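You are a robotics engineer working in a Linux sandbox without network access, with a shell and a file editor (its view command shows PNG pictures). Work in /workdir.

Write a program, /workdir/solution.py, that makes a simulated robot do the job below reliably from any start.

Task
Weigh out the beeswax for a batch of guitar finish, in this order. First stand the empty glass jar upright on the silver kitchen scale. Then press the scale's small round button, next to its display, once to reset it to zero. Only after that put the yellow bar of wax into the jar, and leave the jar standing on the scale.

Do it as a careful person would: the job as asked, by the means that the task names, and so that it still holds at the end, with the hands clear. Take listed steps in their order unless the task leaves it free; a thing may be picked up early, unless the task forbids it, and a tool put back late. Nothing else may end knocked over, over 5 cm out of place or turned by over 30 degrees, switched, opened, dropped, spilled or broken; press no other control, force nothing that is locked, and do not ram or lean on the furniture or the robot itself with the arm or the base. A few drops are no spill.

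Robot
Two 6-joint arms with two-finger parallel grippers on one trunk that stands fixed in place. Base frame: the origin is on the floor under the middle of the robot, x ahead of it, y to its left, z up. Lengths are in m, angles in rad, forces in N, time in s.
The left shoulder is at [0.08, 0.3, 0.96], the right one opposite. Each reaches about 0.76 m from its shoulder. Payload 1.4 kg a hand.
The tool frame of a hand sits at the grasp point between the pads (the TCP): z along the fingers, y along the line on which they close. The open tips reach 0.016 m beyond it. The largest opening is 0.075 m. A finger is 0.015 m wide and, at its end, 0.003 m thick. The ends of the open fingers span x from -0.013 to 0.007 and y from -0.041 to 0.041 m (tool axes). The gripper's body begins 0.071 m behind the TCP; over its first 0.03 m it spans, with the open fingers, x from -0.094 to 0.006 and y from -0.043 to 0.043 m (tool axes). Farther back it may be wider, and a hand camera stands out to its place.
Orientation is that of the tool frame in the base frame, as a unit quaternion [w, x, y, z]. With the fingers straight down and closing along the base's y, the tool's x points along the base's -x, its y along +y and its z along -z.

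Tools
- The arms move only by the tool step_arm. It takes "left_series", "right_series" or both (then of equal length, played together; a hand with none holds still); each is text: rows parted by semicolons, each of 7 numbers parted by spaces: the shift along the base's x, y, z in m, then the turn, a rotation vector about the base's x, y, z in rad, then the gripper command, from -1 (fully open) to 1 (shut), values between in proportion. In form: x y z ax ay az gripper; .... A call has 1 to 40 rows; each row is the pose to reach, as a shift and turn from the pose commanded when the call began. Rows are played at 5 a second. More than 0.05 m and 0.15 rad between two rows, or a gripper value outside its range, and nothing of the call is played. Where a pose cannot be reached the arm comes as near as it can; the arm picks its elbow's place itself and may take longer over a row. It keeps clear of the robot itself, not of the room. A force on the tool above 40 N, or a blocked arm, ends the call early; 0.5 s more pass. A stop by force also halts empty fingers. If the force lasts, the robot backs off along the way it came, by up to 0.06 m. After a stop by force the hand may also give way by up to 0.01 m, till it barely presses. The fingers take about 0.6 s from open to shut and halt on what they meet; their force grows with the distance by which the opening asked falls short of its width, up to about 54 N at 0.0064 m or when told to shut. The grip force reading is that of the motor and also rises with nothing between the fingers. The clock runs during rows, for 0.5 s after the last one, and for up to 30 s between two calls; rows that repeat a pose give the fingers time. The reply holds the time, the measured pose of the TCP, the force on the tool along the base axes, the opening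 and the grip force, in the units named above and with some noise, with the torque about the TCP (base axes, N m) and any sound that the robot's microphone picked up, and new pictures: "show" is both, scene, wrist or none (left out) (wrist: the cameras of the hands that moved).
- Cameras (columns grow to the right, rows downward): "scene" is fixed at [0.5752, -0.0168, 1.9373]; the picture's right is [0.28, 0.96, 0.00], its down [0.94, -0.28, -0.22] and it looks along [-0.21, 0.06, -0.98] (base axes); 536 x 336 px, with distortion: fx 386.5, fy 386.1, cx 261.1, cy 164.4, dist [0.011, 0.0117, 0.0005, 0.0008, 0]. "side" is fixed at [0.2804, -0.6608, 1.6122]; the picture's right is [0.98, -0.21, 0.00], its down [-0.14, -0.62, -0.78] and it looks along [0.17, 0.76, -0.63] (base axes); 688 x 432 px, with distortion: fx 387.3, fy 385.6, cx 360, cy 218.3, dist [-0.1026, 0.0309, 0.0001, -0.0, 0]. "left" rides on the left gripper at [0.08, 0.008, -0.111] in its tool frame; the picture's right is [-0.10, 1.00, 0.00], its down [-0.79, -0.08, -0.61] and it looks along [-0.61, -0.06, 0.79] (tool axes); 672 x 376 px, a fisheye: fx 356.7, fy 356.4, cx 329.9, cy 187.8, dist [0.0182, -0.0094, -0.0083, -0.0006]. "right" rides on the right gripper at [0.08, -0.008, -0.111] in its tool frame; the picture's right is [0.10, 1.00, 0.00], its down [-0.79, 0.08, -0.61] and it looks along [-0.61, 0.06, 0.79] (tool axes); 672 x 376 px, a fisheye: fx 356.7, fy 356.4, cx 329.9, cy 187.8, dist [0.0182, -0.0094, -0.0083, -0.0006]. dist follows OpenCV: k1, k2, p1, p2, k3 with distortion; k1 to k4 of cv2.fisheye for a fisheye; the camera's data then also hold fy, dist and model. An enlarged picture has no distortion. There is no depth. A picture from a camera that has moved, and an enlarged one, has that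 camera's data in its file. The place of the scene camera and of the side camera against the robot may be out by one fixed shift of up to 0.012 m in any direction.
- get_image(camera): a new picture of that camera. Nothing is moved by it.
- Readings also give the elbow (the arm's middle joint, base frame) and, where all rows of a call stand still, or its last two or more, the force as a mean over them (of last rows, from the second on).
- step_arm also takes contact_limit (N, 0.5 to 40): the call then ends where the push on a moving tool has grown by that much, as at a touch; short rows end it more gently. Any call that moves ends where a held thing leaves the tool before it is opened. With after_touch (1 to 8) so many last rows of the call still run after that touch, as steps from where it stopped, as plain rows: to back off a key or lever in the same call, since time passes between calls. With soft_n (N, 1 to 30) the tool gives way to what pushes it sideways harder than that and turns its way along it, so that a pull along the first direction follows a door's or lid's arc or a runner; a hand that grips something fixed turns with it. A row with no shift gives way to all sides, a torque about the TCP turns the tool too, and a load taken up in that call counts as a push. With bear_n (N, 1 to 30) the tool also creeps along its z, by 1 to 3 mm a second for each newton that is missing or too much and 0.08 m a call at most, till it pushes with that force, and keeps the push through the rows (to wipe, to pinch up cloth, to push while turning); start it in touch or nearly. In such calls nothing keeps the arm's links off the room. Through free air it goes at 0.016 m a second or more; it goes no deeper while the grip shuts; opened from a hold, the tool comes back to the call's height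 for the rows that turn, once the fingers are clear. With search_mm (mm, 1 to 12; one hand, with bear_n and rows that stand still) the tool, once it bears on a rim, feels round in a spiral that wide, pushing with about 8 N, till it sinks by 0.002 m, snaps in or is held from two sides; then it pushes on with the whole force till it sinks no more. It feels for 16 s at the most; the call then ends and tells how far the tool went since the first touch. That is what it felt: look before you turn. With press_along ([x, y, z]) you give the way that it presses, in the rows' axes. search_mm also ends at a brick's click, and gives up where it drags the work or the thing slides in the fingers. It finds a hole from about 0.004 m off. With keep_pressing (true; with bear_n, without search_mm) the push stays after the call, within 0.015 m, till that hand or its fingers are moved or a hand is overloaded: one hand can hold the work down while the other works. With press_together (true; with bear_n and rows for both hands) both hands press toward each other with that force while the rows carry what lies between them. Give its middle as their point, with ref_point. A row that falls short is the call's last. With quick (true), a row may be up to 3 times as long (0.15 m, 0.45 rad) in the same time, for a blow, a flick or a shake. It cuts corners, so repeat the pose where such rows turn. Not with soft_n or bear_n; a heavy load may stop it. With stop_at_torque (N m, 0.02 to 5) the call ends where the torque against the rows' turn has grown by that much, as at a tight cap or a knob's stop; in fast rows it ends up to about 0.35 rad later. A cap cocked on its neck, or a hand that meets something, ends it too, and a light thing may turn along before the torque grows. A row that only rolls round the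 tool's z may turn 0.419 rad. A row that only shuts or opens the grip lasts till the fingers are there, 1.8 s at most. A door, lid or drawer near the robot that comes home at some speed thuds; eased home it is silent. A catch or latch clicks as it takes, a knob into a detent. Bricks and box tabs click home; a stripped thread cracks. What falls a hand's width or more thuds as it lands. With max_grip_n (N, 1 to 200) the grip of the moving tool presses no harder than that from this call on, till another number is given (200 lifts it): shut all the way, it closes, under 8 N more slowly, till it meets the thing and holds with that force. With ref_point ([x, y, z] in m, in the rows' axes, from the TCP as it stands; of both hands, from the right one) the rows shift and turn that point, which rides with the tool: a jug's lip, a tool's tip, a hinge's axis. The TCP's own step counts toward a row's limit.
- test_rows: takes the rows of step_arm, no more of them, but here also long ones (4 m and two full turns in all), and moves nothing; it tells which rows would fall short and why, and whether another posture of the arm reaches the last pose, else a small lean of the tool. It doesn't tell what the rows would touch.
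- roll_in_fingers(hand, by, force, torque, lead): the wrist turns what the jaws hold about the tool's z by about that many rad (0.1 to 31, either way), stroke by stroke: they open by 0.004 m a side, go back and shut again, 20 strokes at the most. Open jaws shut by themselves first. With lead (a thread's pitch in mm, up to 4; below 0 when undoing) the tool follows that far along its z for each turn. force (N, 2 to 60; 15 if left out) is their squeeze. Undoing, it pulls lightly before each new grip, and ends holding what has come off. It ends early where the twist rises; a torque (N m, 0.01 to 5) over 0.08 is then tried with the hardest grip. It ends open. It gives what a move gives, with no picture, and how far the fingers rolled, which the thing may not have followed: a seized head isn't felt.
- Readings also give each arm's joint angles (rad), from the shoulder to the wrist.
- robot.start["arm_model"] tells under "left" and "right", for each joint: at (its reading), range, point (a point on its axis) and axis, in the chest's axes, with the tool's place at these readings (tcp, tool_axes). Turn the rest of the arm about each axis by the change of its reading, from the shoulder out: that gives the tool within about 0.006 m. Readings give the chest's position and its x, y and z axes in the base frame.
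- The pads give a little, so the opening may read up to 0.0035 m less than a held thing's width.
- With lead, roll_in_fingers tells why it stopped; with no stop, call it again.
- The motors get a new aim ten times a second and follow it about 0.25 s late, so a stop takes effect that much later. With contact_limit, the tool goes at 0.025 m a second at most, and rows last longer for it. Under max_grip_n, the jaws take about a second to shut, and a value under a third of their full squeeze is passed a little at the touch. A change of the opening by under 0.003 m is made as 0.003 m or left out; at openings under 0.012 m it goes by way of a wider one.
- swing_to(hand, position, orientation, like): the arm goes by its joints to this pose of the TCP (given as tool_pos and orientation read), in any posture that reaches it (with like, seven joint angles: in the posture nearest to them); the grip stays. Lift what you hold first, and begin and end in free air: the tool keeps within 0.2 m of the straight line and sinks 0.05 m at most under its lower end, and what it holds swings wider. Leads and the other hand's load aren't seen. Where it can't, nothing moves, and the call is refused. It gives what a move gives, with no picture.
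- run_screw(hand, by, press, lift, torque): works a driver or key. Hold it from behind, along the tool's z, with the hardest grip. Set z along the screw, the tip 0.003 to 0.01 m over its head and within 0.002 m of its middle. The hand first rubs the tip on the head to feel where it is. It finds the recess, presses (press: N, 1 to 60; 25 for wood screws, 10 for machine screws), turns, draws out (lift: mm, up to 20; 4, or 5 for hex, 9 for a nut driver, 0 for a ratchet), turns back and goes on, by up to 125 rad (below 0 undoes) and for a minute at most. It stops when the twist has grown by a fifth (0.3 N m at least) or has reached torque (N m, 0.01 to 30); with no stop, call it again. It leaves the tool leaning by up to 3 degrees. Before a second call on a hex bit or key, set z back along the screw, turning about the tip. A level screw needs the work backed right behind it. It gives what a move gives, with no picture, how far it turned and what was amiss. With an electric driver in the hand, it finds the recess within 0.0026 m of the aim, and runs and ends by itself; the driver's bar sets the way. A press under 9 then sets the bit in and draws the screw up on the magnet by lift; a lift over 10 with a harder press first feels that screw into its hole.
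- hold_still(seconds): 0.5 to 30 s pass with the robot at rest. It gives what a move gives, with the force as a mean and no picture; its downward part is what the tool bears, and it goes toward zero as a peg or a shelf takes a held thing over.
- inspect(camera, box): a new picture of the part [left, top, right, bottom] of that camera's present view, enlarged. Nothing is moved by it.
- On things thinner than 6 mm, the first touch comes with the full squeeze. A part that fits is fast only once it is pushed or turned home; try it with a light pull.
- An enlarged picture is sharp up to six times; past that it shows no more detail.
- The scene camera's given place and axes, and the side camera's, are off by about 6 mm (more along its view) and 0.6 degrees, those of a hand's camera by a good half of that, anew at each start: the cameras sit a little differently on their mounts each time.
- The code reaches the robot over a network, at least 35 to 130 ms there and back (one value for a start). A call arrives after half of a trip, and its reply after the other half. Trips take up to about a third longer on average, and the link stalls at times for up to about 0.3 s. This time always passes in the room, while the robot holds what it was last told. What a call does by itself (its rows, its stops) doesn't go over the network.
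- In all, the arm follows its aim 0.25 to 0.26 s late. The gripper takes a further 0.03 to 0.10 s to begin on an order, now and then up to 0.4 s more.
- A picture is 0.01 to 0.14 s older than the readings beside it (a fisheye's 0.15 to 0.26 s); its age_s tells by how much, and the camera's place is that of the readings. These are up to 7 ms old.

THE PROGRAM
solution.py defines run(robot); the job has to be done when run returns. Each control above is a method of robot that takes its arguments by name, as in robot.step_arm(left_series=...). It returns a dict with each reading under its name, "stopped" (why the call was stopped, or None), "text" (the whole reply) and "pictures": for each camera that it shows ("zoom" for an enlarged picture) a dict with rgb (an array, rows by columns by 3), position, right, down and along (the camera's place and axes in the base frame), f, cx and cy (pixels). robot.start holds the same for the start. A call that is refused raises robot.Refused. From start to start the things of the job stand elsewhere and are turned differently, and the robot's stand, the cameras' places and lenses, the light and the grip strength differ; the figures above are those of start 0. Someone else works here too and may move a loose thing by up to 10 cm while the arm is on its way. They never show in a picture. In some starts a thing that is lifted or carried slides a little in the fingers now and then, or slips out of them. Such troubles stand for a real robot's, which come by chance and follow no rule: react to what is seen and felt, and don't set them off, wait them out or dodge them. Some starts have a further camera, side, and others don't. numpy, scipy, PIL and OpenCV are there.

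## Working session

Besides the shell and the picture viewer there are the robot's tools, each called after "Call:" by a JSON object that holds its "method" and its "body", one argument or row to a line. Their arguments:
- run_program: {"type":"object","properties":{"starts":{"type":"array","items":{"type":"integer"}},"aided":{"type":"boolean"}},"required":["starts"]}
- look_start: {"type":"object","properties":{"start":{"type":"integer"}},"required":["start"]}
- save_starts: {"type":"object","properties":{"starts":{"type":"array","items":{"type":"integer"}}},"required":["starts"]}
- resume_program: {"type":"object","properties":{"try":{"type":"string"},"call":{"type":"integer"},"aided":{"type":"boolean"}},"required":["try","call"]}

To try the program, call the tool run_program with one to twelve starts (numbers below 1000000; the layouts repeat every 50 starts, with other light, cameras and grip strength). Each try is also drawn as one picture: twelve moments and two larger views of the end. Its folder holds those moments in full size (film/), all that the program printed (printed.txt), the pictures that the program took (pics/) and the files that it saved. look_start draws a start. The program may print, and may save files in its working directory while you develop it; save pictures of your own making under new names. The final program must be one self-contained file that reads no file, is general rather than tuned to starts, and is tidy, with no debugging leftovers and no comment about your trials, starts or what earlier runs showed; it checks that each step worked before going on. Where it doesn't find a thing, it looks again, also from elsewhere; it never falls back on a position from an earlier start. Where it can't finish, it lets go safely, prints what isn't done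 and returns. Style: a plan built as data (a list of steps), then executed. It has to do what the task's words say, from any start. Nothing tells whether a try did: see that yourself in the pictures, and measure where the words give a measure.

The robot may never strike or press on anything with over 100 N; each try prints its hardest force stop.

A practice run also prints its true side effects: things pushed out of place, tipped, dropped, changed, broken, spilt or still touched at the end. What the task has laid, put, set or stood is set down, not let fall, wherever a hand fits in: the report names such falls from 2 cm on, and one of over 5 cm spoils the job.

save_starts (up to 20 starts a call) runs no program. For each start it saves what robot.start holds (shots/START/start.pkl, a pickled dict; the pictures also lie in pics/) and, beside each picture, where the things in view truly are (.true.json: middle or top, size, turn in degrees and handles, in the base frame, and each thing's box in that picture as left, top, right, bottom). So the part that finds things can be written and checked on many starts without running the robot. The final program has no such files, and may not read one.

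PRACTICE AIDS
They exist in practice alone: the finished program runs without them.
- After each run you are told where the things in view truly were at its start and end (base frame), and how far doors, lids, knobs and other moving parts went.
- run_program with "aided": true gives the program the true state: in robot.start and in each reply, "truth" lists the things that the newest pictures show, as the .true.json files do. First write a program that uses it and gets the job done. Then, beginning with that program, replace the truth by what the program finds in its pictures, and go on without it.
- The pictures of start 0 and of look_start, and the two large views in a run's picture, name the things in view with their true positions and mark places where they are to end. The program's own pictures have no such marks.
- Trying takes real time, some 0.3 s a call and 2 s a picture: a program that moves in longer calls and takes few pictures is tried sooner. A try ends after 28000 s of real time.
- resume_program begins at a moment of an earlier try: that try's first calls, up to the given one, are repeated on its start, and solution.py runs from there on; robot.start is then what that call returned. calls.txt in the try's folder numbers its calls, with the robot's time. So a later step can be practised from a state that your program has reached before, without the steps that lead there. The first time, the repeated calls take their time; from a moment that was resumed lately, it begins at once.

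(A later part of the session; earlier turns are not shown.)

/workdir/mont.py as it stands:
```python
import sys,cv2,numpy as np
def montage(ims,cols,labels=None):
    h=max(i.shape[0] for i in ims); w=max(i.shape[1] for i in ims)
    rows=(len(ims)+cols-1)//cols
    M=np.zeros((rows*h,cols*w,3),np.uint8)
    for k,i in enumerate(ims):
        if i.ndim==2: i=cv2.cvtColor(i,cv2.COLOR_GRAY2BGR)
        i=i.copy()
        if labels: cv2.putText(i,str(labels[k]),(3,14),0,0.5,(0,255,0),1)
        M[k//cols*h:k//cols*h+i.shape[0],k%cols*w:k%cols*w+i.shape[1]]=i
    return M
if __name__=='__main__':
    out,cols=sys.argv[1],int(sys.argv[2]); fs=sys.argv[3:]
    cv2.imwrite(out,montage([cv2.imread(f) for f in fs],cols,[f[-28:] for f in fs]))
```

```bash
cd /workdir/runs/003_start0; ls . pics film; cat calls.txt | cut -c1-200; head -70 printed.txt | cut -c1-1500
```

```text
.:
calls.txt
film
film.png
log.pkl
pics
printed.txt
solution.py

film:
00_0s.png
01_0s.png
02_2s.png
03_2s.png
04_2s.png
05_9s.png
06_9s.png
07_16s.png
08_16s.png
09_16s.png
10_18s.png
11_18s.png

pics:
000_left.json
000_left.png
000_right.json
000_right.png
000_scene.json
000_scene.png
000_side.json
000_side.png
001_left.json
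001_left.png
001_right.json
001_right.png
001_scene.json
001_scene.png
002_zoom.json
002_zoom.png
003_zoom.json
003_zoom.png
004_zoom.json
004_zoom.png
005_zoom.json
005_zoom.png
007_right.json
007_right.png
008_zoom.json
008_zoom.png
009_zoom.json
009_zoom.png
010_right.json
010_right.png
012_zoom.json
012_zoom.png
013_zoom.json
013_zoom.png
014_right.json
014_right.png
015_zoom.json
015_zoom.png
016_zoom.json
016_zoom.png
017_right.json
017_right.png
019_zoom.json
019_zoom.png
020_zoom.json
020_zoom.png
021_right.json
021_right.png
1 2.0 s step_arm
2 2.1 s inspect
3 2.2 s inspect
4 2.2 s inspect
5 2.3 s inspect
6 2.4 s test_rows
7 5.8 s step_arm
8 5.9 s inspect
9 6.0 s inspect
10 9.3 s step_arm
11 9.4 s inspect
12 9.5 s inspect
13 12.9 s step_arm
14 13.0 s inspect
15 13.1 s inspect
16 16.4 s step_arm
17 16.5 s inspect
18 16.6 s inspect
19 17.9 s step_arm
/workdir/runs/003_start0 ['.link', 'solution.py', 'printed.txt', 'pics'] True 3.13.15 (main, Aug  5 2026, 12:25:43) [GCC 15.3.0]
clock: 2.0
left_tool_pos: [0.3051, 0.2997, 1.0346]
left_orientation: [0.004, 0.006, 1.0, 0.004]
left_wrist_force: [-4.1, -0.7, -2.8]
left_ft_torque: [0.02, 0.0, -0.01]
left_grip_width: 0.075
left_finger_force: 0.1
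left_joint angles: [0.009, 0.077, 0.0, 1.527, 1.531, 1.58, -0.003]
left_elbow: [0.0999, 0.3, 1.2228]
left hand out of reach, approached as far as the arm can: row 7 (row 7: joint 4 at its end (1 is at the shoulder); short by 0.026 m and 0.0 rad)
right_tool_pos: [0.3045, -0.2977, 1.034]
right_orientation: [0.004, -0.005, 1.0, 0.003]
right_wrist_force: [-3.6, -0.2, -3.3]
right_ft_torque: [0.0, -0.06, 0.01]
right_grip_width: 0.075
right_finger_force: 0.0
right_joint angles: [0.007, 0.073, 0.0, 1.532, 1.527, 1.566, -0.002]
right_elbow: [0.099, -0.3, 1.2229]
right hand out of reach, approached as far as the arm can: row 7 (row 7: joint 4 at its end (1 is at the shoulder); short by 0.026 m and 0.0 rad)
left joints allow a turn about the tool's z of: [2.094, -2.094]
right joints allow a turn about the tool's z of: [2.094, -2.094]
chest position: [0.0002, -0.0, 0.96]
chest axes: [[1.0, 0.0, 0.0], [0.0, 1.0, 0.0], [0.0, 0.0, 1.0]]
dict_keys(['stopped', 'text', 'clock', 'left_tool_pos', 'left_orientation', 'left_wrist_force', 'left_ft_torque', 'left_grip_width', 'left_finger_force', 'left_joint angles', 'left_elbow', 'left hand out of reach, approached as far as the arm can', 'right_tool_pos', 'right_orientation', 'right_wrist_force', 'right_ft_torque', 'right_grip_width', 'right_finger_force', 'right_joint angles', 'right_elbow', 'right hand out of reach, approached as far as the arm can', "left joints allow a turn about the tool's z of", "right joints allow a turn about the tool's z of", 'chest position', 'chest axes', 'truth', 'pictures'])
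[{'name': 'brush jar', 'centre': [0.494, 0.294, 0.955], 'size': [0.076, 0.076, 0.11], 'yaw': 92.0, 'tilt': 0, 'foot_top_z': [0.9, 1.01]}, {'name': 'kitchen scale', 'centre': [0.544, -0.006, 0.909], 'size': [0.17, 0.22, 0.018], 'yaw': -105.0, 'tilt': 0, 'foot_top_z': [0.9, 0.918]}, {'name': 'kitchen scale tare button', 'centre': [0.447, -0.036, 0.919], 'handles': [[0.447, -0.036, 0.921]], 'moves': 'slides', 'axis': [0.0, 0.0, -1.0], 'now': -0.0, 'shut_open': [0.0, 0.002]}, {'name': 'beeswax bar', 'centre': [0.48, -0.313, 0.912], 'size': [0.07, 0.045, 0.025], 'yaw': -92.0, 'tilt': 0, 'foot_top_z': [0.9, 0.925]}, {'name': 'pencil', 'centre': [0.68, 0.207, 0.904], 'size': [0.166, 0.008, 0.007], 'yaw': -82.0, 'tilt': 0, 'foot_top_z': [0.9, 0.907]}, {'name': 'try square', 'centre': [0.712, 0.483, 0.908], 'size': [0.12, 0.17, 0.016], 'yaw': -88.0, 'tilt': 0, 'foot_top_z': [0.9, 0.916]}, {'name': 'eraser', 'centre': [0.7, 0.35, 0.906], 'size': [0.062, 0.022, 0.012], 'yaw': -70.0, 'tilt': 0, 'foot_top_z': [0.9, 0.912]}]
4.31 times; it has an f, cx and cy of its own {'position': array([ 0.5752, -0.0168,  1.9373]), 'right': array([0.2831, 0.9591, 0.    ]), 'down': array([ 0.9363, -0.2764, -0.2165]), 'along': array([-0.2076,  0.0613, -0.9763]), 'f': 1664.2, 'cx': -189.2, 'cy': 83.6, 'age_s': 0.032, 'rgb': (332, 536, 3)} ['stopped', 'text', '4.31 times; it has an f, cx and cy of its own', 'truth', 'pictures']
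6.51 times; it has an f, cx and cy of its own {'position': array([ 0.2804, -0.6608,  1.6122]), 'right': array([ 0.9767, -0.2146,  0.    ]), 'down': array([-0.1354, -0.6162, -0.7758]), 'along': array([ 0.1665,  0.7578, -0.6309]), 'f': 2520.8, 'cx': 337.4, 'cy': 454.6, 'age_s': 0.013, 'rgb': (433, 688, 3)} ['stopped', 'text', '6.51 times; it has an f, cx and cy of its own', 'truth', 'pictures']
2.89 times; it has an f, cx and cy of its own {'position': array([ 0.5752, -0.0168,  1.9373]), 'right': array([0.2831, 0.9591, 0.    ]), 'down': array([ 0.9363, -0.2764, -0.2165]), 'along': array([-0.2076,  0.0613, -0.9763]), 'f': 1116.3, 'cx': 268.3, 'cy': -42.4, 'age_s': 0.015, 'rgb': (332, 536, 3)} ['stopped', 'text', '2.89 times; it has an f, cx and cy of its own', 'truth', 'pictures']
5.46 times; it has an f, cx and cy of its own {'position': array([ 0.2804, -0.6608,  1.6122]), 'right': array([ 0.9767, -0.2146,  0.    ]), 'down': array([-0.1354, -0.6162, -0.7758]), 'along': array([ 0.1665,  0.7578, -0.6309]), 'f': 2113.3, 'cx': -6.8, 'cy': -668.4, 'age_s': 0.029, 'rgb': (433, 688, 3)} ['stopped', 'text', '5.46 times; it has an f, cx and cy of its own', 'truth', 'pictures']
{'stopped': None, 'text': 'right hand would fall short: row 1, 2, 3 (row 1: joint 4 at its end (1 is at the shoulder); short by 0.08 m and 0.0 rad; another posture of the arm reaches the last pose)', 'right hand would fall short': 'row 1, 2, 3 (row 1: joint 4 at its end (1 is at the shoulder); short by 0.08 m and 0.0 rad; another posture of the arm reaches the last pose)', 'truth': [{'name': 'brush jar', 'centre': [0.494, 0.294, 0.955], 'size': [0.076, 0.076, 0.11], 'yaw': 92.0, 'tilt': 0, 'foot_top_z': [0.9, 1.01]}, {'name': 'kitchen scale', 'centre': [0.544, -0.006, 0.909], 'size': [0.17, 0.22, 0.018], 'yaw':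 -105.0, 'tilt': 0, 'foot_top_z': [0.9, 0.918]}, {'name': 'kitchen scale tare button', 'centre': [0.447, -0.036, 0.919], 'handles': [[0.447, -0.036, 0.921]], 'moves': 'slides', 'axis': [0.0, 0.0, -1.0], 'now': -0.0, 'shut_open': [0.0, 0.002]}, {'name': 'beeswax bar', 'centre': [0.48, -0.313, 0.912], 'size': [0.07, 0.045, 0.025], 'yaw': -92.0, 'tilt': 0, 'foot_top_z': [0.9, 0.925]}, {'name': 'pencil', 'centre': [0.68, 0.207, 0.904], 'size': [0.166, 0.008, 0.007], 'yaw': -82.0, 'tilt': 0, 'foot_top_z': [0.9, 0.907]}, {'name': 'try square', 'centre': [0.712, 0.483, 0.908], 'size': [0.12, 0.17, 0.016], 'yaw': -88.0, 'tilt': 0, 'foot_top_z': [0.9, 0.916]}, {'name': 'eraser', 'centre': [0.7, 0.35, 0.906], 'size': [0.062, 0.022, 0.012], 'yaw': -70.0, 'tilt': 0, 'foot_top_z': [0.9, 0.912]}], 'pictures': {}}
clock: 5.8
left_tool_pos: [0.3051, 0.2997, 1.0346]
left_orientation: [0.004, 0.006, 1.0, 0.004]
left_wrist_force: [-2.9, -0.9, -1.9]
left_ft_torque: [0.0, -0.05, 0.0]
left_grip_width: 0.075
left_finger_force: 0.0
left_joint angles: [0.009, 0.077, 0.0, 1.527, 1.531, 1.58, -0.003]
left_elbow: [0.0999, 0.3, 1.2228]
right_tool_pos: [0.5042, -0.2487, 1.1368]
right_orientation: [0.709, -0.005, 0.705, 0.003]
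right_wrist_force: [0.1, -0.5, 2.9]
right_ft_torque: [0.03, 0.12, 0.06]
right_grip_width: 0.075
right_finger_force: 0.1
right_joint angles: [0.178, -0.234, 0.0, 2.196, -0.398, 1.738, -0.005]
right_elbow: [0.019, -0.3069, 1.217]
right joints allow a turn about the tool's z of: [1.92, -1.92]
chest position: [0.0002, -0.0, 0.96]
chest axes: [[1.0, 0.0, 0.0], [0.0, 1.0, 0.0], [0.0, 0.0, 1.0]]
2.59 times; it has an f, cx and cy of its own {'position': array([ 0.5752, -0.0168,  1.9373]), 'right': array([0.2831, 0.9591, 0.    ]), 'down': array([ 0.9363, -0.2764, -0.2165]), 'along': array([-0.2076,  0.0613, -0.9763]), 'f': 1002.4, 'cx': 599.5, 'cy': 24.2, 'age_s': 0.03, 'rgb': (332, 536, 3)} ['stopped', 'text', '2.59 times; it has an f, cx and cy of its own', 'truth', 'pictures']
2.66 times; it has an f, cx and cy of its own {'position': array([ 0.2804, -0.6608,  1.6122]), 'right': array([ 0.9767, -0.2146,  0.    ]), 'down': array([-0.1354, -0.6162, -0.7758]), 'along': array([ 0.1665,  0.7578, -0.6309]), 'f': 1029.9, 'cx': 225.3, 'cy': 76.4, 'age_s': 0.034, 'rgb': (433, 688, 3)} ['stopped', 'text', '2.66 times; it has an f, cx and cy of its own', 'truth', 'pictures']
clock: 9.3
left_tool_pos: [0.3051, 0.2997, 1.0346]
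left_orientation: [0.004, 0.006, 1.0, 0.004]
left_wrist_force: [-3.0, 0.8, -2.6]
left_ft_torque: [-0.01, -0.03, 0.04]
left_grip_width: 0.075
left_finger_force: 0.0
left_joint angles: [0.009, 0.077, 0.0, 1.527, 1.531, 1.58, -0.003]
left_elbow: [0.0999, 0.3, 1.2228]
right_tool_pos: [0.5054, -0.2485, 1.1373]
right_orientation: [0.622, -0.342, 0.618, -0.338]
right_wrist_force: [0.5, 0.0, 2.4]
right_ft_torque: [0.03, 0.03, -0.02]
right_grip_width: 0.075
right_finger_force: 0.0
right_joint angles: [0.302, -0.18, 0.0, 2.227, -0.478, 1.866, -1.004]
right_elbow: [0.034, -0.3081, 1.2199]
```

```bash
cd /workdir; P=runs/003_start0/pics; python3 mont.py view/a.png 2 $P/00{2,3,4,5}_zoom.png $P/001_left.png $P/001_right.png;  python3 mont.py view/b.png 3 $P/0{08,09,12,13,15,16,19,20}_zoom.png $P/0{07,17,21}_right.png
```

```text
(no output)
```

View /workdir/view/a.png

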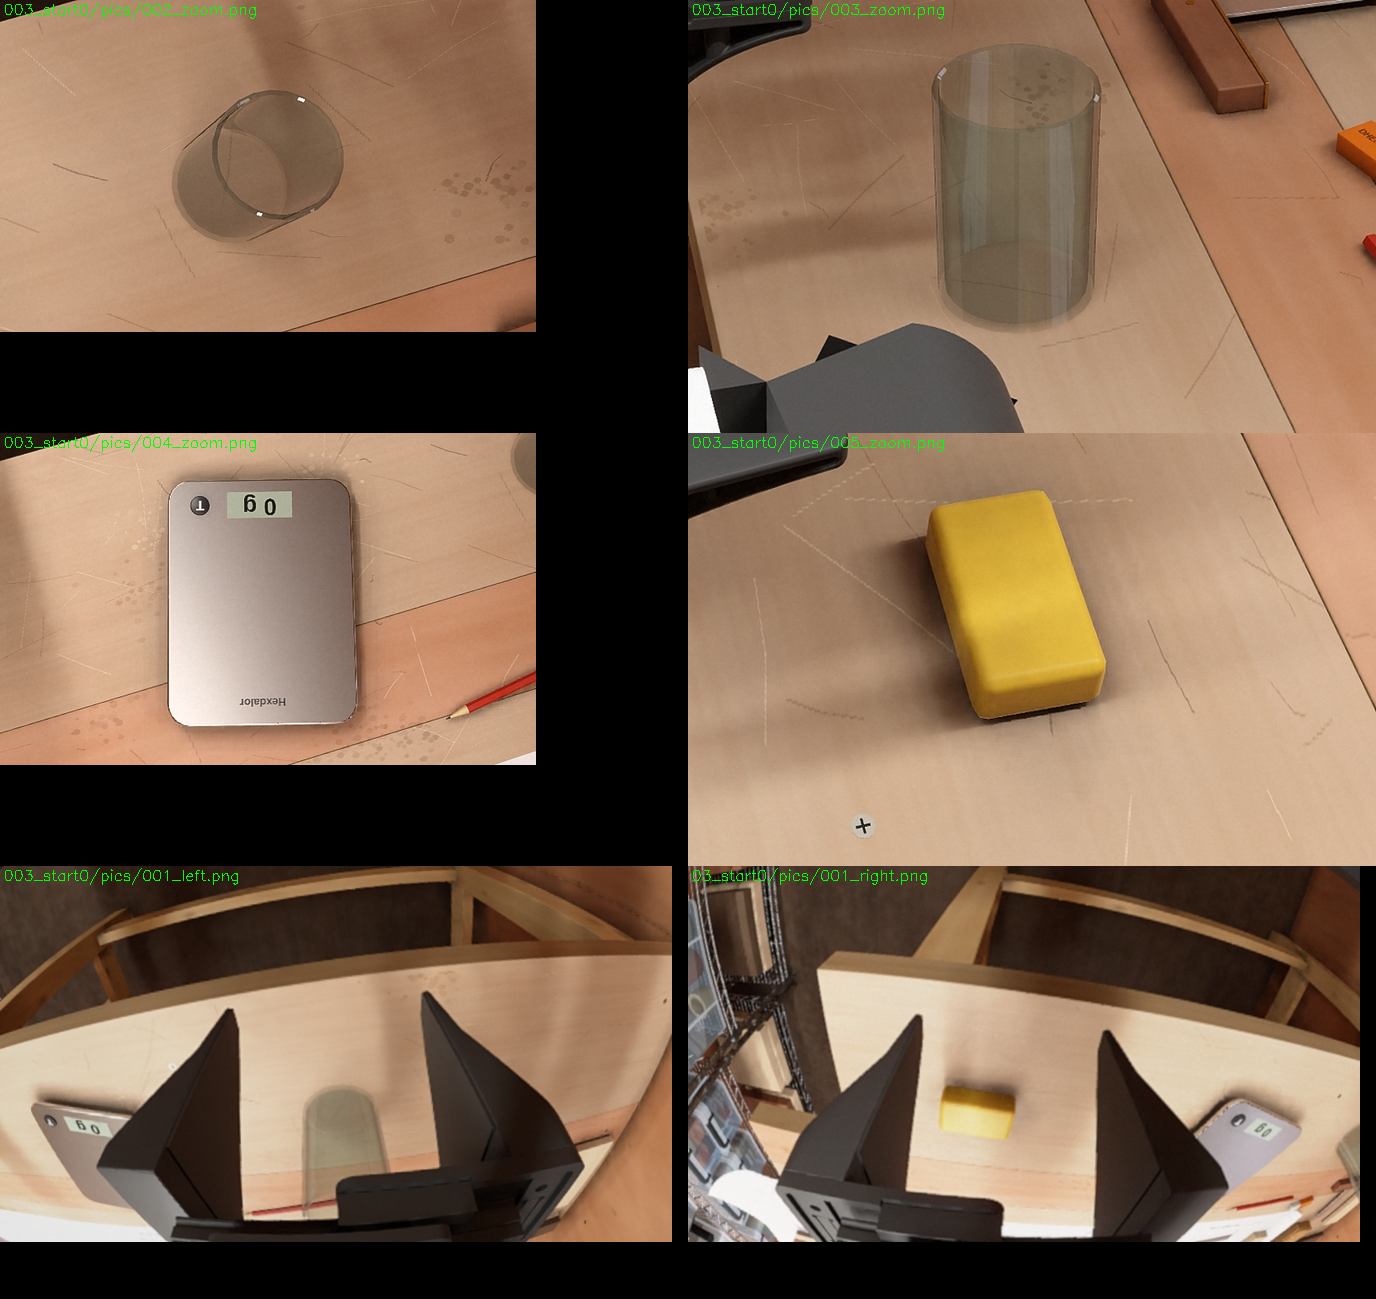

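View /workdir/view/b.png

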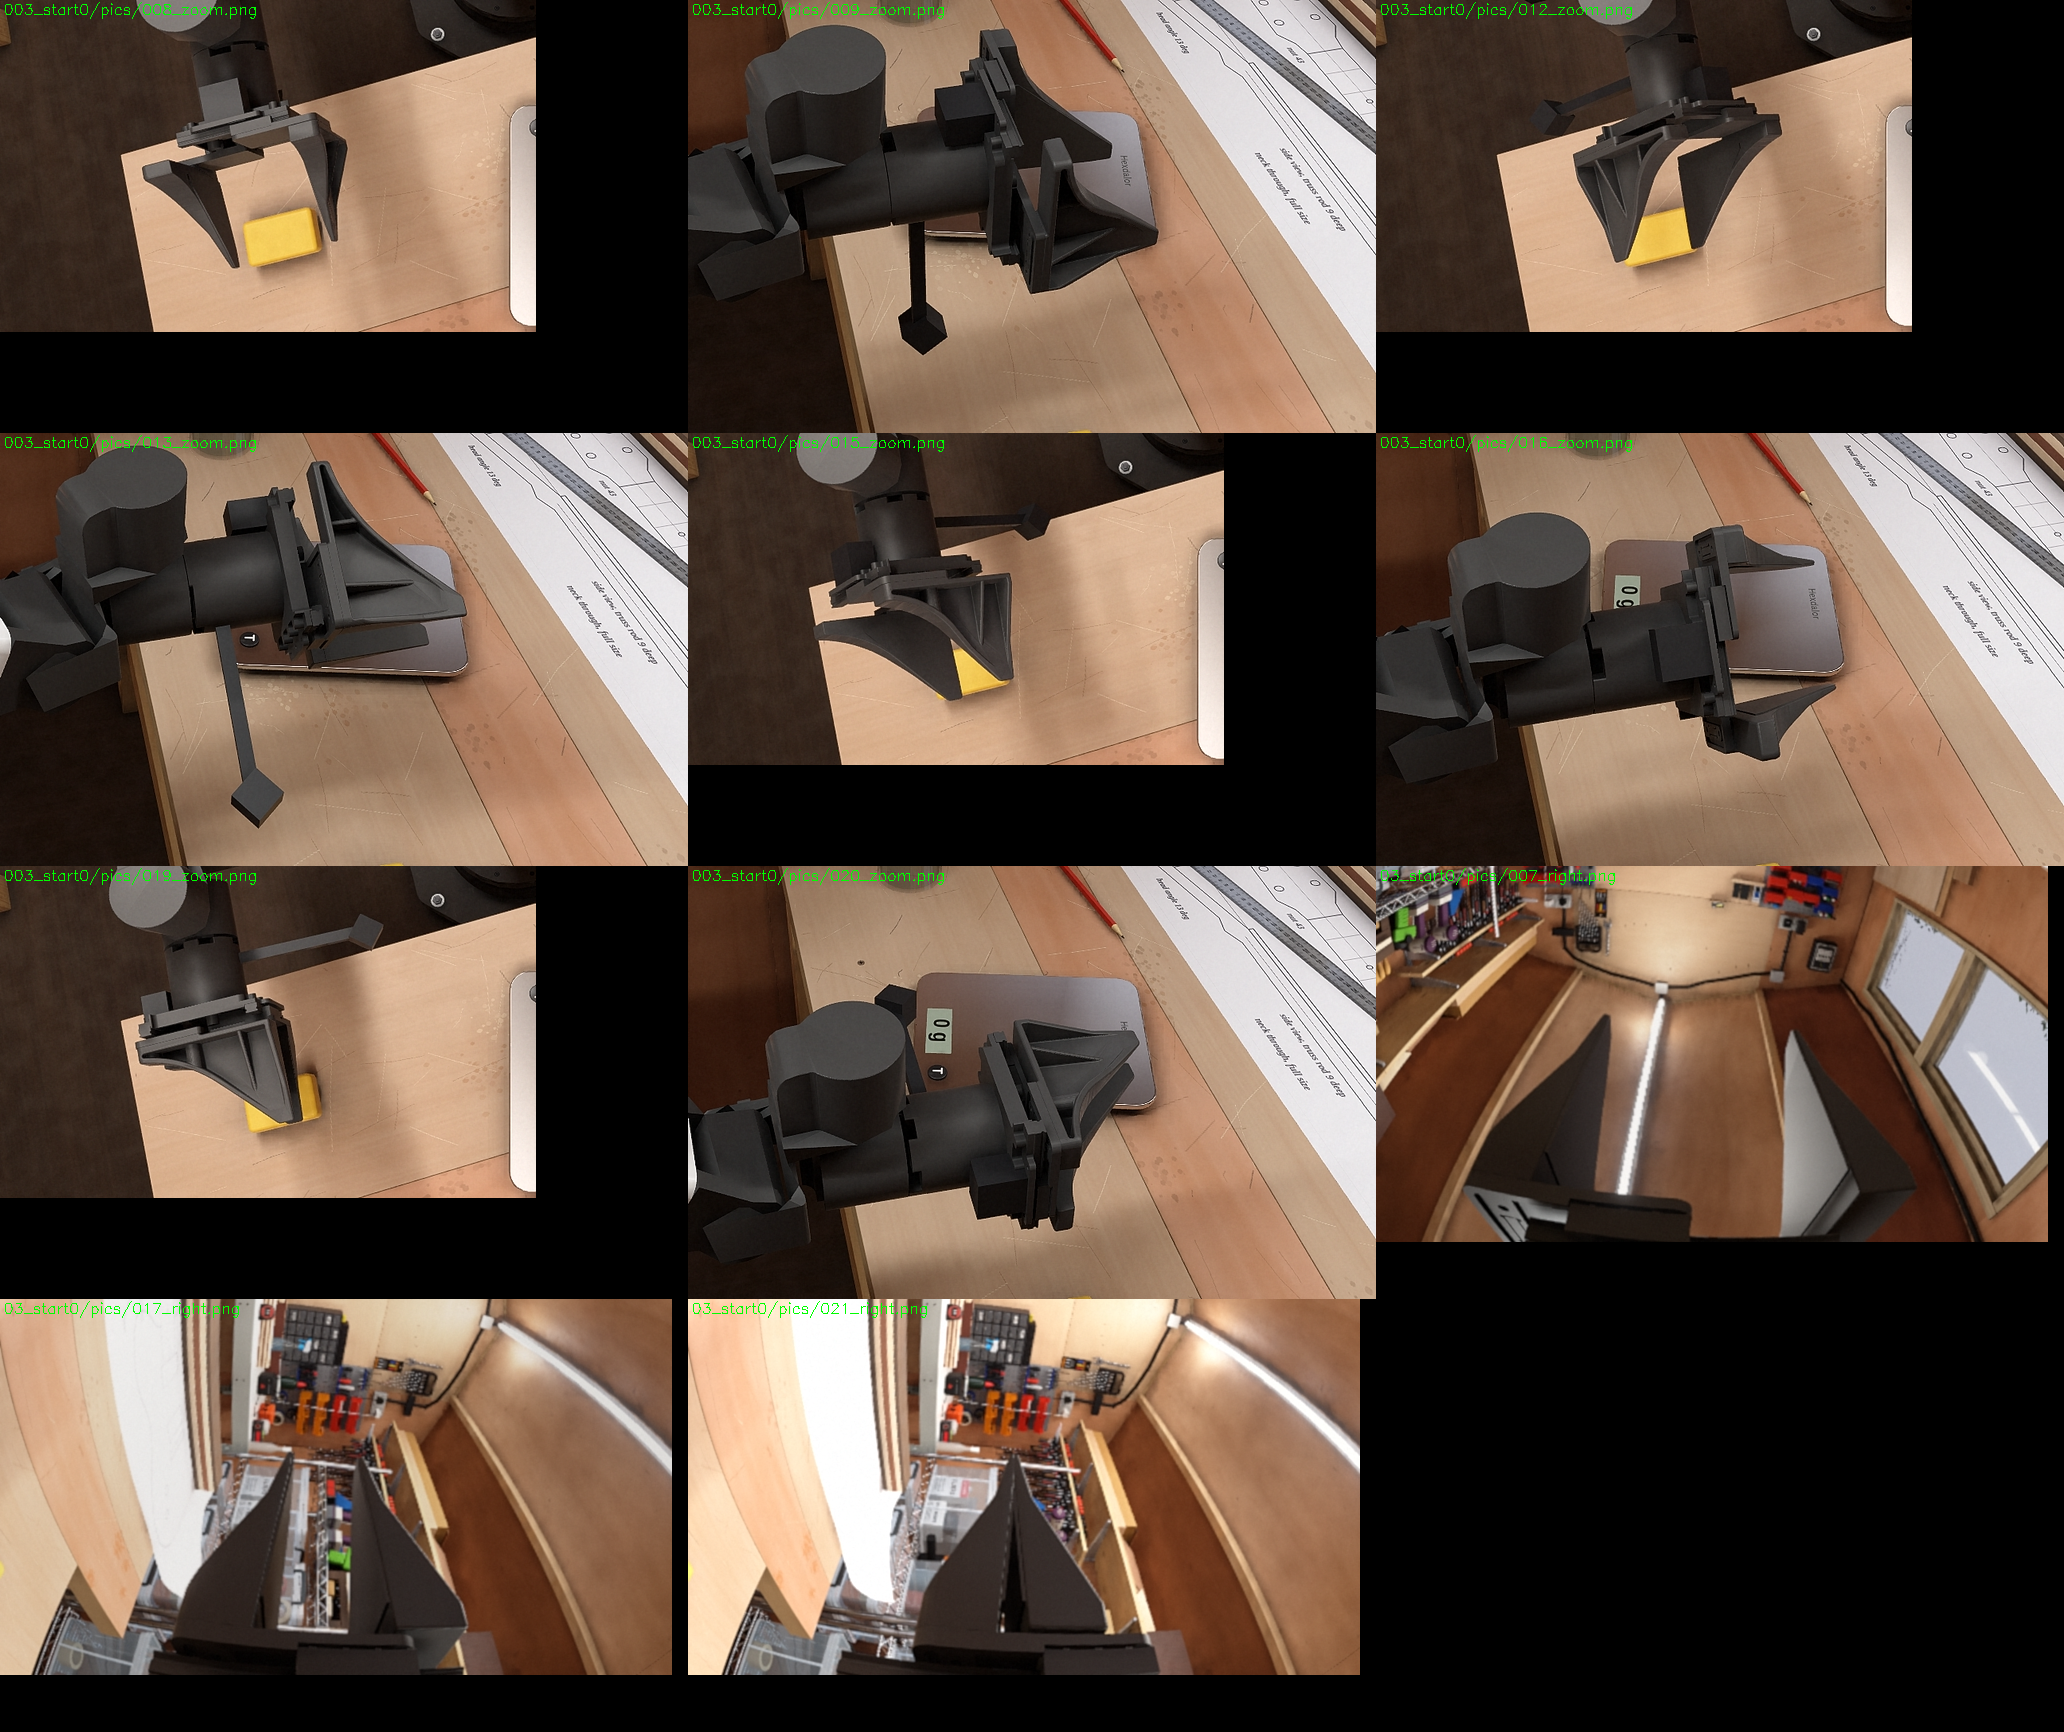

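```bash
mkdir -p /workdir/dev; cd /workdir/dev; cat > base.py <<'E'
import numpy as np, cv2, pickle
from scipy.spatial.transform import Rotation as Rot
UP=np.array([0,0,1.])
def unit(v):
    v=np.asarray(v,float); return v/np.linalg.norm(v,axis=-1,keepdims=True)
def rot(v): return Rot.from_rotvec(v).as_matrix()
def rotvec(R): return Rot.from_matrix(R).as_rotvec()
def pose(R,p):
    T=np.eye(4); T[:3,:3]=R; T[:3,3]=p; return T
def apply(T,P): return np.asarray(P)@T[:3,:3].T+T[:3,3]
inv=np.linalg.inv
DOWN=np.diag([-1.,1,-1])
def aim(heading,lean,roll=0.): return rot([0,0,heading])@rot([0,-lean,0])@DOWN@rot([0,0,roll])
SIDE={'left':1,'right':-1}
LO=np.array([-2.58,-1.536,0.035,-1.536,0.035,-2.059]); HI=np.array([3.02,2.059,3.054,1.536,3.107,2.059])
def fk(hand,q,frames=False):
    s=SIDE[hand]
    F=[pose(rot([0,0,-s*q[0]]),[.06,.3*s,.96])]
    F.append(F[-1]@pose(rot([0,q[1],0]),[.02,0,0]))
    F.append(F[-1]@pose(rot([0,q[2],0]),[0,0,.264]))
    F.append(F[-1]@pose(rot([0,q[3],0]),[-.06,0,.245]))
    F.append(F[-1]@pose(rot([-s*(q[4]-np.pi/2),0,0]),[0,0,.074]))
    F.append(F[-1]@pose(rot([0,0,-s*q[5]]),[0,0,0]))
    F.append(F[-1]@pose(np.eye(3),[.044,0,.1665]))
    return F if frames else F[-1]
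def ik(hand,T):
    s=SIDE[hand]; R=T[:3,:3]
    W=T[:3,3]-R@[.044,0,.1665]-[.06,.3*s,.96]
    yaw=np.arctan2(W[1],W[0]); Z=rot([0,0,-yaw]); W=Z@W; R=Z@R
    phi=np.arctan2(R[0,2],R[2,2])%(2*np.pi); side=np.arcsin(np.clip(R[1,2],-1,1))
    roll=np.arctan2(R[1,0],R[1,1])
    a,b=W[0]-.02-.074*np.sin(phi),W[2]-.074*np.cos(phi); d=np.hypot(a,b); L=np.hypot(.06,.245)
    c=(d*d-.264**2-L*L)/(2*.264*L); bend=np.arccos(np.clip(c,-1,1))
    q2=np.arctan2(a,b)-np.arctan2(L*np.sin(bend),.264+L*np.cos(bend)); q3=bend+np.arctan2(.06,.245)
    q=np.array([-s*yaw,q2,q3,phi-q2-q3,np.pi/2+s*side,-s*roll])
    return q,min((q-LO).min(),(HI-q).min(),(.264+L-d)*10)
def read(r,hand):
    w,x,y,z=r[hand+'_orientation']; return pose(Rot.from_quat([x,y,z,w]).as_matrix(),r[hand+'_tool_pos'])
def joints(r,hand): return np.delete(r[hand+'_joint angles'],2)
class Cam:
    def __init__(s,p):
        s.rgb=p.get('rgb'); s.T=pose(np.column_stack([p['right'],p['down'],p['along']]),p['position'])
        s.f=np.array([p['f'],p.get('fy',p['f'])]); s.c=np.array([p['cx'],p['cy']]); s.k=p.get('dist'); s.model=p.get('model')
    def project(s,P,T=None):
        T=s.T if T is None else T
        d=(np.asarray(P)-T[:3,3])@T[:3,:3]; k=s.k
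        if s.model=='fisheye':
            r=np.maximum(np.hypot(d[...,0],d[...,1]),1e-9); t=np.arctan2(r,d[...,2]); t2=np.minimum(t*t,1.7)
            xy=d[...,:2]*(t*(1+t2*(k[0]+t2*(k[1]+t2*(k[2]+t2*k[3]))))/r)[...,None]
        else:
            xy=d[...,:2]/np.maximum(d[...,2:],1e-3)
            if k is not None:
                x,y=xy[...,0],xy[...,1]; r2=np.minimum(x*x+y*y,2); g=1+r2*(k[0]+r2*(k[1]+r2*k[4]))
                xy=np.stack([x*g+2*k[2]*x*y+k[3]*(r2+2*x*x),y*g+k[2]*(r2+2*y*y)+2*k[3]*x*y],-1)
        return xy*s.f+s.c
    def sample(s,P,T=None,img=None):
        uv=s.project(P,T).astype(np.float32)
        return cv2.remap(s.rgb if img is None else img,uv[...,0],uv[...,1],cv2.INTER_LINEAR)
def between(A,B,t): return pose(rot(t*rotvec(B[:3,:3]@A[:3,:3].T))@A[:3,:3],A[:3,3]+t*(B[:3,3]-A[:3,3]))
class Bot:
    def __init__(s,robot): s.robot=robot; s.last=robot.start; s.grip={'left':-1,'right':-1}; s.log=[]
    def at(s,h): return read(s.last,h)
    def play(s,h,Ts,**kw):
        A=s.at(h)
        rows=';'.join(' '.join('%.5f'%v for v in [*(T[:3,3]-A[:3,3]),*rotvec(T[:3,:3]@A[:3,:3].T),s.grip[h]]) for T in Ts)
        s.last=s.robot.step_arm(**{h+'_series':rows},**kw); s.log.append(s.last)
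        for k in s.last:
            if 'reach' in k or (k=='stopped' and s.last[k]) or 'sound' in k: print('  !',k,s.last[k])
        return s.last
    def line(s,h,B,step=.025,turn=.1,**kw):
        A=s.at(h); n=int(np.ceil(max(np.linalg.norm(B[:3,3]-A[:3,3])/step,np.linalg.norm(rotvec(B[:3,:3]@A[:3,:3].T))/turn,1))); n=min(n,40)
        return s.play(h,[between(A,B,k/n) for k in range(1,n+1)],**kw)
    def jmove(s,h,B,**kw):
        a=ik(h,s.at(h))[0]; b=ik(h,B)[0]; n=2
        while True:
            Ts=[fk(h,a+(b-a)*k/n) for k in range(n+1)]
            if all(np.linalg.norm(P[:3,3]-Q[:3,3])<.035 and np.linalg.norm(rotvec(P[:3,:3]@Q[:3,:3].T))<.12 for P,Q in zip(Ts,Ts[1:])): break
            n+=1
        return s.play(h,Ts[1:]+[Ts[-1]],**kw)
    def zoom(s,cam,P,size):
        c=Cam(s.robot.start['pictures'][cam]); u,v=c.project(P); h=size*c.f[0]/((P-c.T[:3,3])@c.T[:3,2])
        z=s.robot.inspect(camera=cam,box=[int(u-h),int(v-h),int(u+h),int(v+h)]); return z['pictures']['zoom']
def truth(r): return {t['name']:t for t in r['truth']}
E
python3 -c "
from base import *
L=pickle.load(open('../runs/003_start0/log.pkl','rb'))
for r in L+[pickle.load(open('../shots/1/start.pkl','rb'))]:
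  if 'clock' in r:
    for h in SIDE:
        T=read(r,h); q=joints(r,h); F=fk(h,q); print(h,(F-T)[:3,3].round(4),rotvec(F[:3,:3]@T[:3,:3].T).round(4),(ik(h,T)[0]-q).round(3))
"
cat > ../solution.py <<'E'
import sys; sys.path.insert(0,'/workdir/dev')
from base import *
def run(robot):
    b=Bot(robot); tr=truth(robot.start); out=[]
    for h in SIDE:
        T=b.at(h); T[2,3]=1.02; b.line(h,T)
        b.jmove(h,pose(aim(0,.7),[.3,.3*SIDE[h],1.15]))
    S=np.array(tr['kitchen scale']['centre']); Bn=np.array(tr['kitchen scale tare button']['centre'])
    for cam in('scene','side'):
        out.append(('scale',b.last,b.zoom(cam,S,.13))); out.append(('button',b.last,b.zoom(cam,Bn,.07)))
    for h in SIDE:
      C=robot.start['pictures']['scene']['position']
      P=np.array([.66,.22*SIDE[h],1.15]); v=unit(P-C)
      z=unit(np.array([1.,0,0])-v*v[0])
      for name,R,g in (('x',np.column_stack([v,np.cross(z,v),z]),-1),('y',np.column_stack([np.cross(v,z),v,z]),1),('-y',np.column_stack([np.cross(-v,z),-v,z]),1)):
        b.grip[h]=g; b.jmove(h,pose(R,P),show='wrist')
        out.append((h+name,b.last,b.zoom('scene',apply(b.at(h),[-.035,0,-.035]),.07)))
        out.append((h+name+'w',b.last,b.zoom('scene',apply(b.at(h),[-.02,0,-.12]),.15)))
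      b.jmove(h,pose(aim(0,.7),[.3,.3*SIDE[h],1.15]))
    pickle.dump(out,open('log.pkl','wb'))
E
```

```text
left [-0.0003 -0.0002 -0.0003] [0.0012 0.0014 0.    ] [-0.002  0.    -0.002  0.    -0.001 -0.002]
right [-0.      0.0001 -0.    ] [-0.0012 -0.0016 -0.001 ] [-0.001  0.002 -0.002  0.002 -0.001 -0.002]
left [-0.0003 -0.0002 -0.0003] [0.0012 0.0014 0.    ] [-0.002  0.    -0.002  0.    -0.001 -0.002]
right [ 0.0003  0.0003 -0.0003] [-0.001  -0.0011 -0.0005] [-0.001 -0.002 -0.001  0.004 -0.002  0.001]
left [-0.0003 -0.0002 -0.0003] [0.0012 0.0014 0.    ] [-0.002  0.    -0.002  0.    -0.001 -0.002]
right [ 0.0002 -0.0006  0.0002] [-0.0003  0.0005 -0.0009] [ 0.002  0.     0.001 -0.002  0.001  0.   ]
left [-0.0003 -0.0002 -0.0003] [0.0012 0.0014 0.    ] [-0.002  0.    -0.002  0.    -0.001 -0.002]
right [ 0.0001 -0.0002 -0.0002] [-0.0023  0.0005 -0.0007] [ 0.    -0.     0.    -0.    -0.001  0.002]
left [-0.0003 -0.0002 -0.0003] [0.0012 0.0014 0.    ] [-0.002  0.    -0.002  0.    -0.001 -0.002]
right [ 0.0003 -0.0001  0.0002] [-0.0005  0.0003 -0.0003] [ 0.    -0.001  0.002 -0.001 -0.     0.   ]
left [-0.0003 -0.0002 -0.0003] [0.0012 0.0014 0.    ] [-0.002  0.    -0.002  0.    -0.001 -0.002]
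right [ 0.0002 -0.     -0.0002] [0.0006 0.0012 0.0007] [ 0.    -0.001  0.001 -0.001  0.001 -0.001]
left [ 0.0001 -0.     -0.0001] [-0.0007 -0.0006  0.    ] [ 0.     0.    -0.     0.001  0.001  0.   ]
right [-0.0001  0.0002 -0.0002] [-0.0001 -0.0003  0.001 ] [-0.     0.001 -0.002  0.001  0.     0.001]
```

Call:
{"method": "run_program", "body": {
  "starts": [4],
  "aided": true
}}

```text
start 4: the program ran to its end; ended at 46 s after 28 calls; force stops 0; side effects: none; picture: runs/004_start4/film.png
truly, at the start (base frame, m): brush jar middle [0.532, 0.189, 0.955], turned -167.0 degrees; kitchen scale middle [0.596, -0.085, 0.909], turned -79.0 degrees; kitchen scale tare button middle [0.522, -0.155, 0.919], slid to -0.0 (shut 0.0, open 0.002); beeswax bar middle [0.444, -0.294, 0.912], turned -59.0 degrees; try square middle [0.712, 0.433, 0.908], turned -88.0 degrees; eraser middle [0.7, 0.3, 0.906], turned -70.0 degrees; pencil middle [0.68, 0.157, 0.904], turned -82.0 degrees
truly, at the end (base frame, m): brush jar middle [0.536, 0.196, 0.955], turned -158.0 degrees; kitchen scale middle [0.596, -0.085, 0.909], turned -79.0 degrees; kitchen scale tare button middle [0.522, -0.155, 0.919], slid to -0.0 (shut 0.0, open 0.002); beeswax bar middle [0.444, -0.294, 0.912], turned -59.0 degrees; try square middle [0.712, 0.433, 0.908], turned -88.0 degrees
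truly, parts that move: kitchen scale tare button slides from 0 (shut) to 2 (open) mm: -0 at the start, -0 to -0 on the way, -0 at the end; bevel tongue turns from 0 (shut) to 175 (open) degrees: 9 at the start, 9 to 9 on the way, 9 at the end; bevel locking knob turns from 0 (shut) to 120 (open) degrees: 0 at the start, 0 to 0 on the way, 0 at the end
```

```bash
cd /workdir/dev; cat > fing.py <<'E'
from base import *
import sys; sys.path.insert(0,'..')
from mont import montage
L=pickle.load(open('../runs/004_start4/log.pkl','rb')); ims=[];names=[];ims2=[]
for name,r,z in L:
    c=Cam(z)
    if name in('scale','button'):
        ims2.append(c.rgb[...,::-1]); continue
    h='left' if name.startswith('left') else 'right'; T=read(r,h); w=name.endswith('w')
    if '-y' in name and w: continue
    s=.0007 if w else .0003
    g=np.arange(500)*s
    zz=.03-g
    aa=g-g.mean()+(0 if 'x' in name else -.035)
    A,Z=np.meshgrid(aa,zz)
    P=np.stack([0*A,A,Z],-1) if 'x' in name else np.stack([A,0*A,Z],-1)
    im=c.sample(apply(T,P))[...,::-1]; im=(255*(im/255.)**.6).astype(np.uint8).copy()
    st=.02 if w else .01
    for k in range(-20,20):
        u=int(round((k*st-aa[0])/s)); v=int(round((.03-k*st)/s))
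        if 0<=u<500: im[::4,u]=(0,255,0); cv2.putText(im,str(int(k*st*1000)),(u-10,495),0,.3,(0,255,255))
        if 0<=v<500: im[v,::4]=(0,255,0); cv2.putText(im,str(int(k*st*1000)),(0,v),0,.3,(0,255,255))
    ims.append(im); names.append(name)
cv2.imwrite('../view/a.png',montage(ims[:5]+ims[5:6]+ims[7:9],4,names[:5]+names[5:6]+names[7:9])); cv2.imwrite('../view/b.png',montage(ims2,2))
E
python3 fing.py
```

```text
(no output)
```

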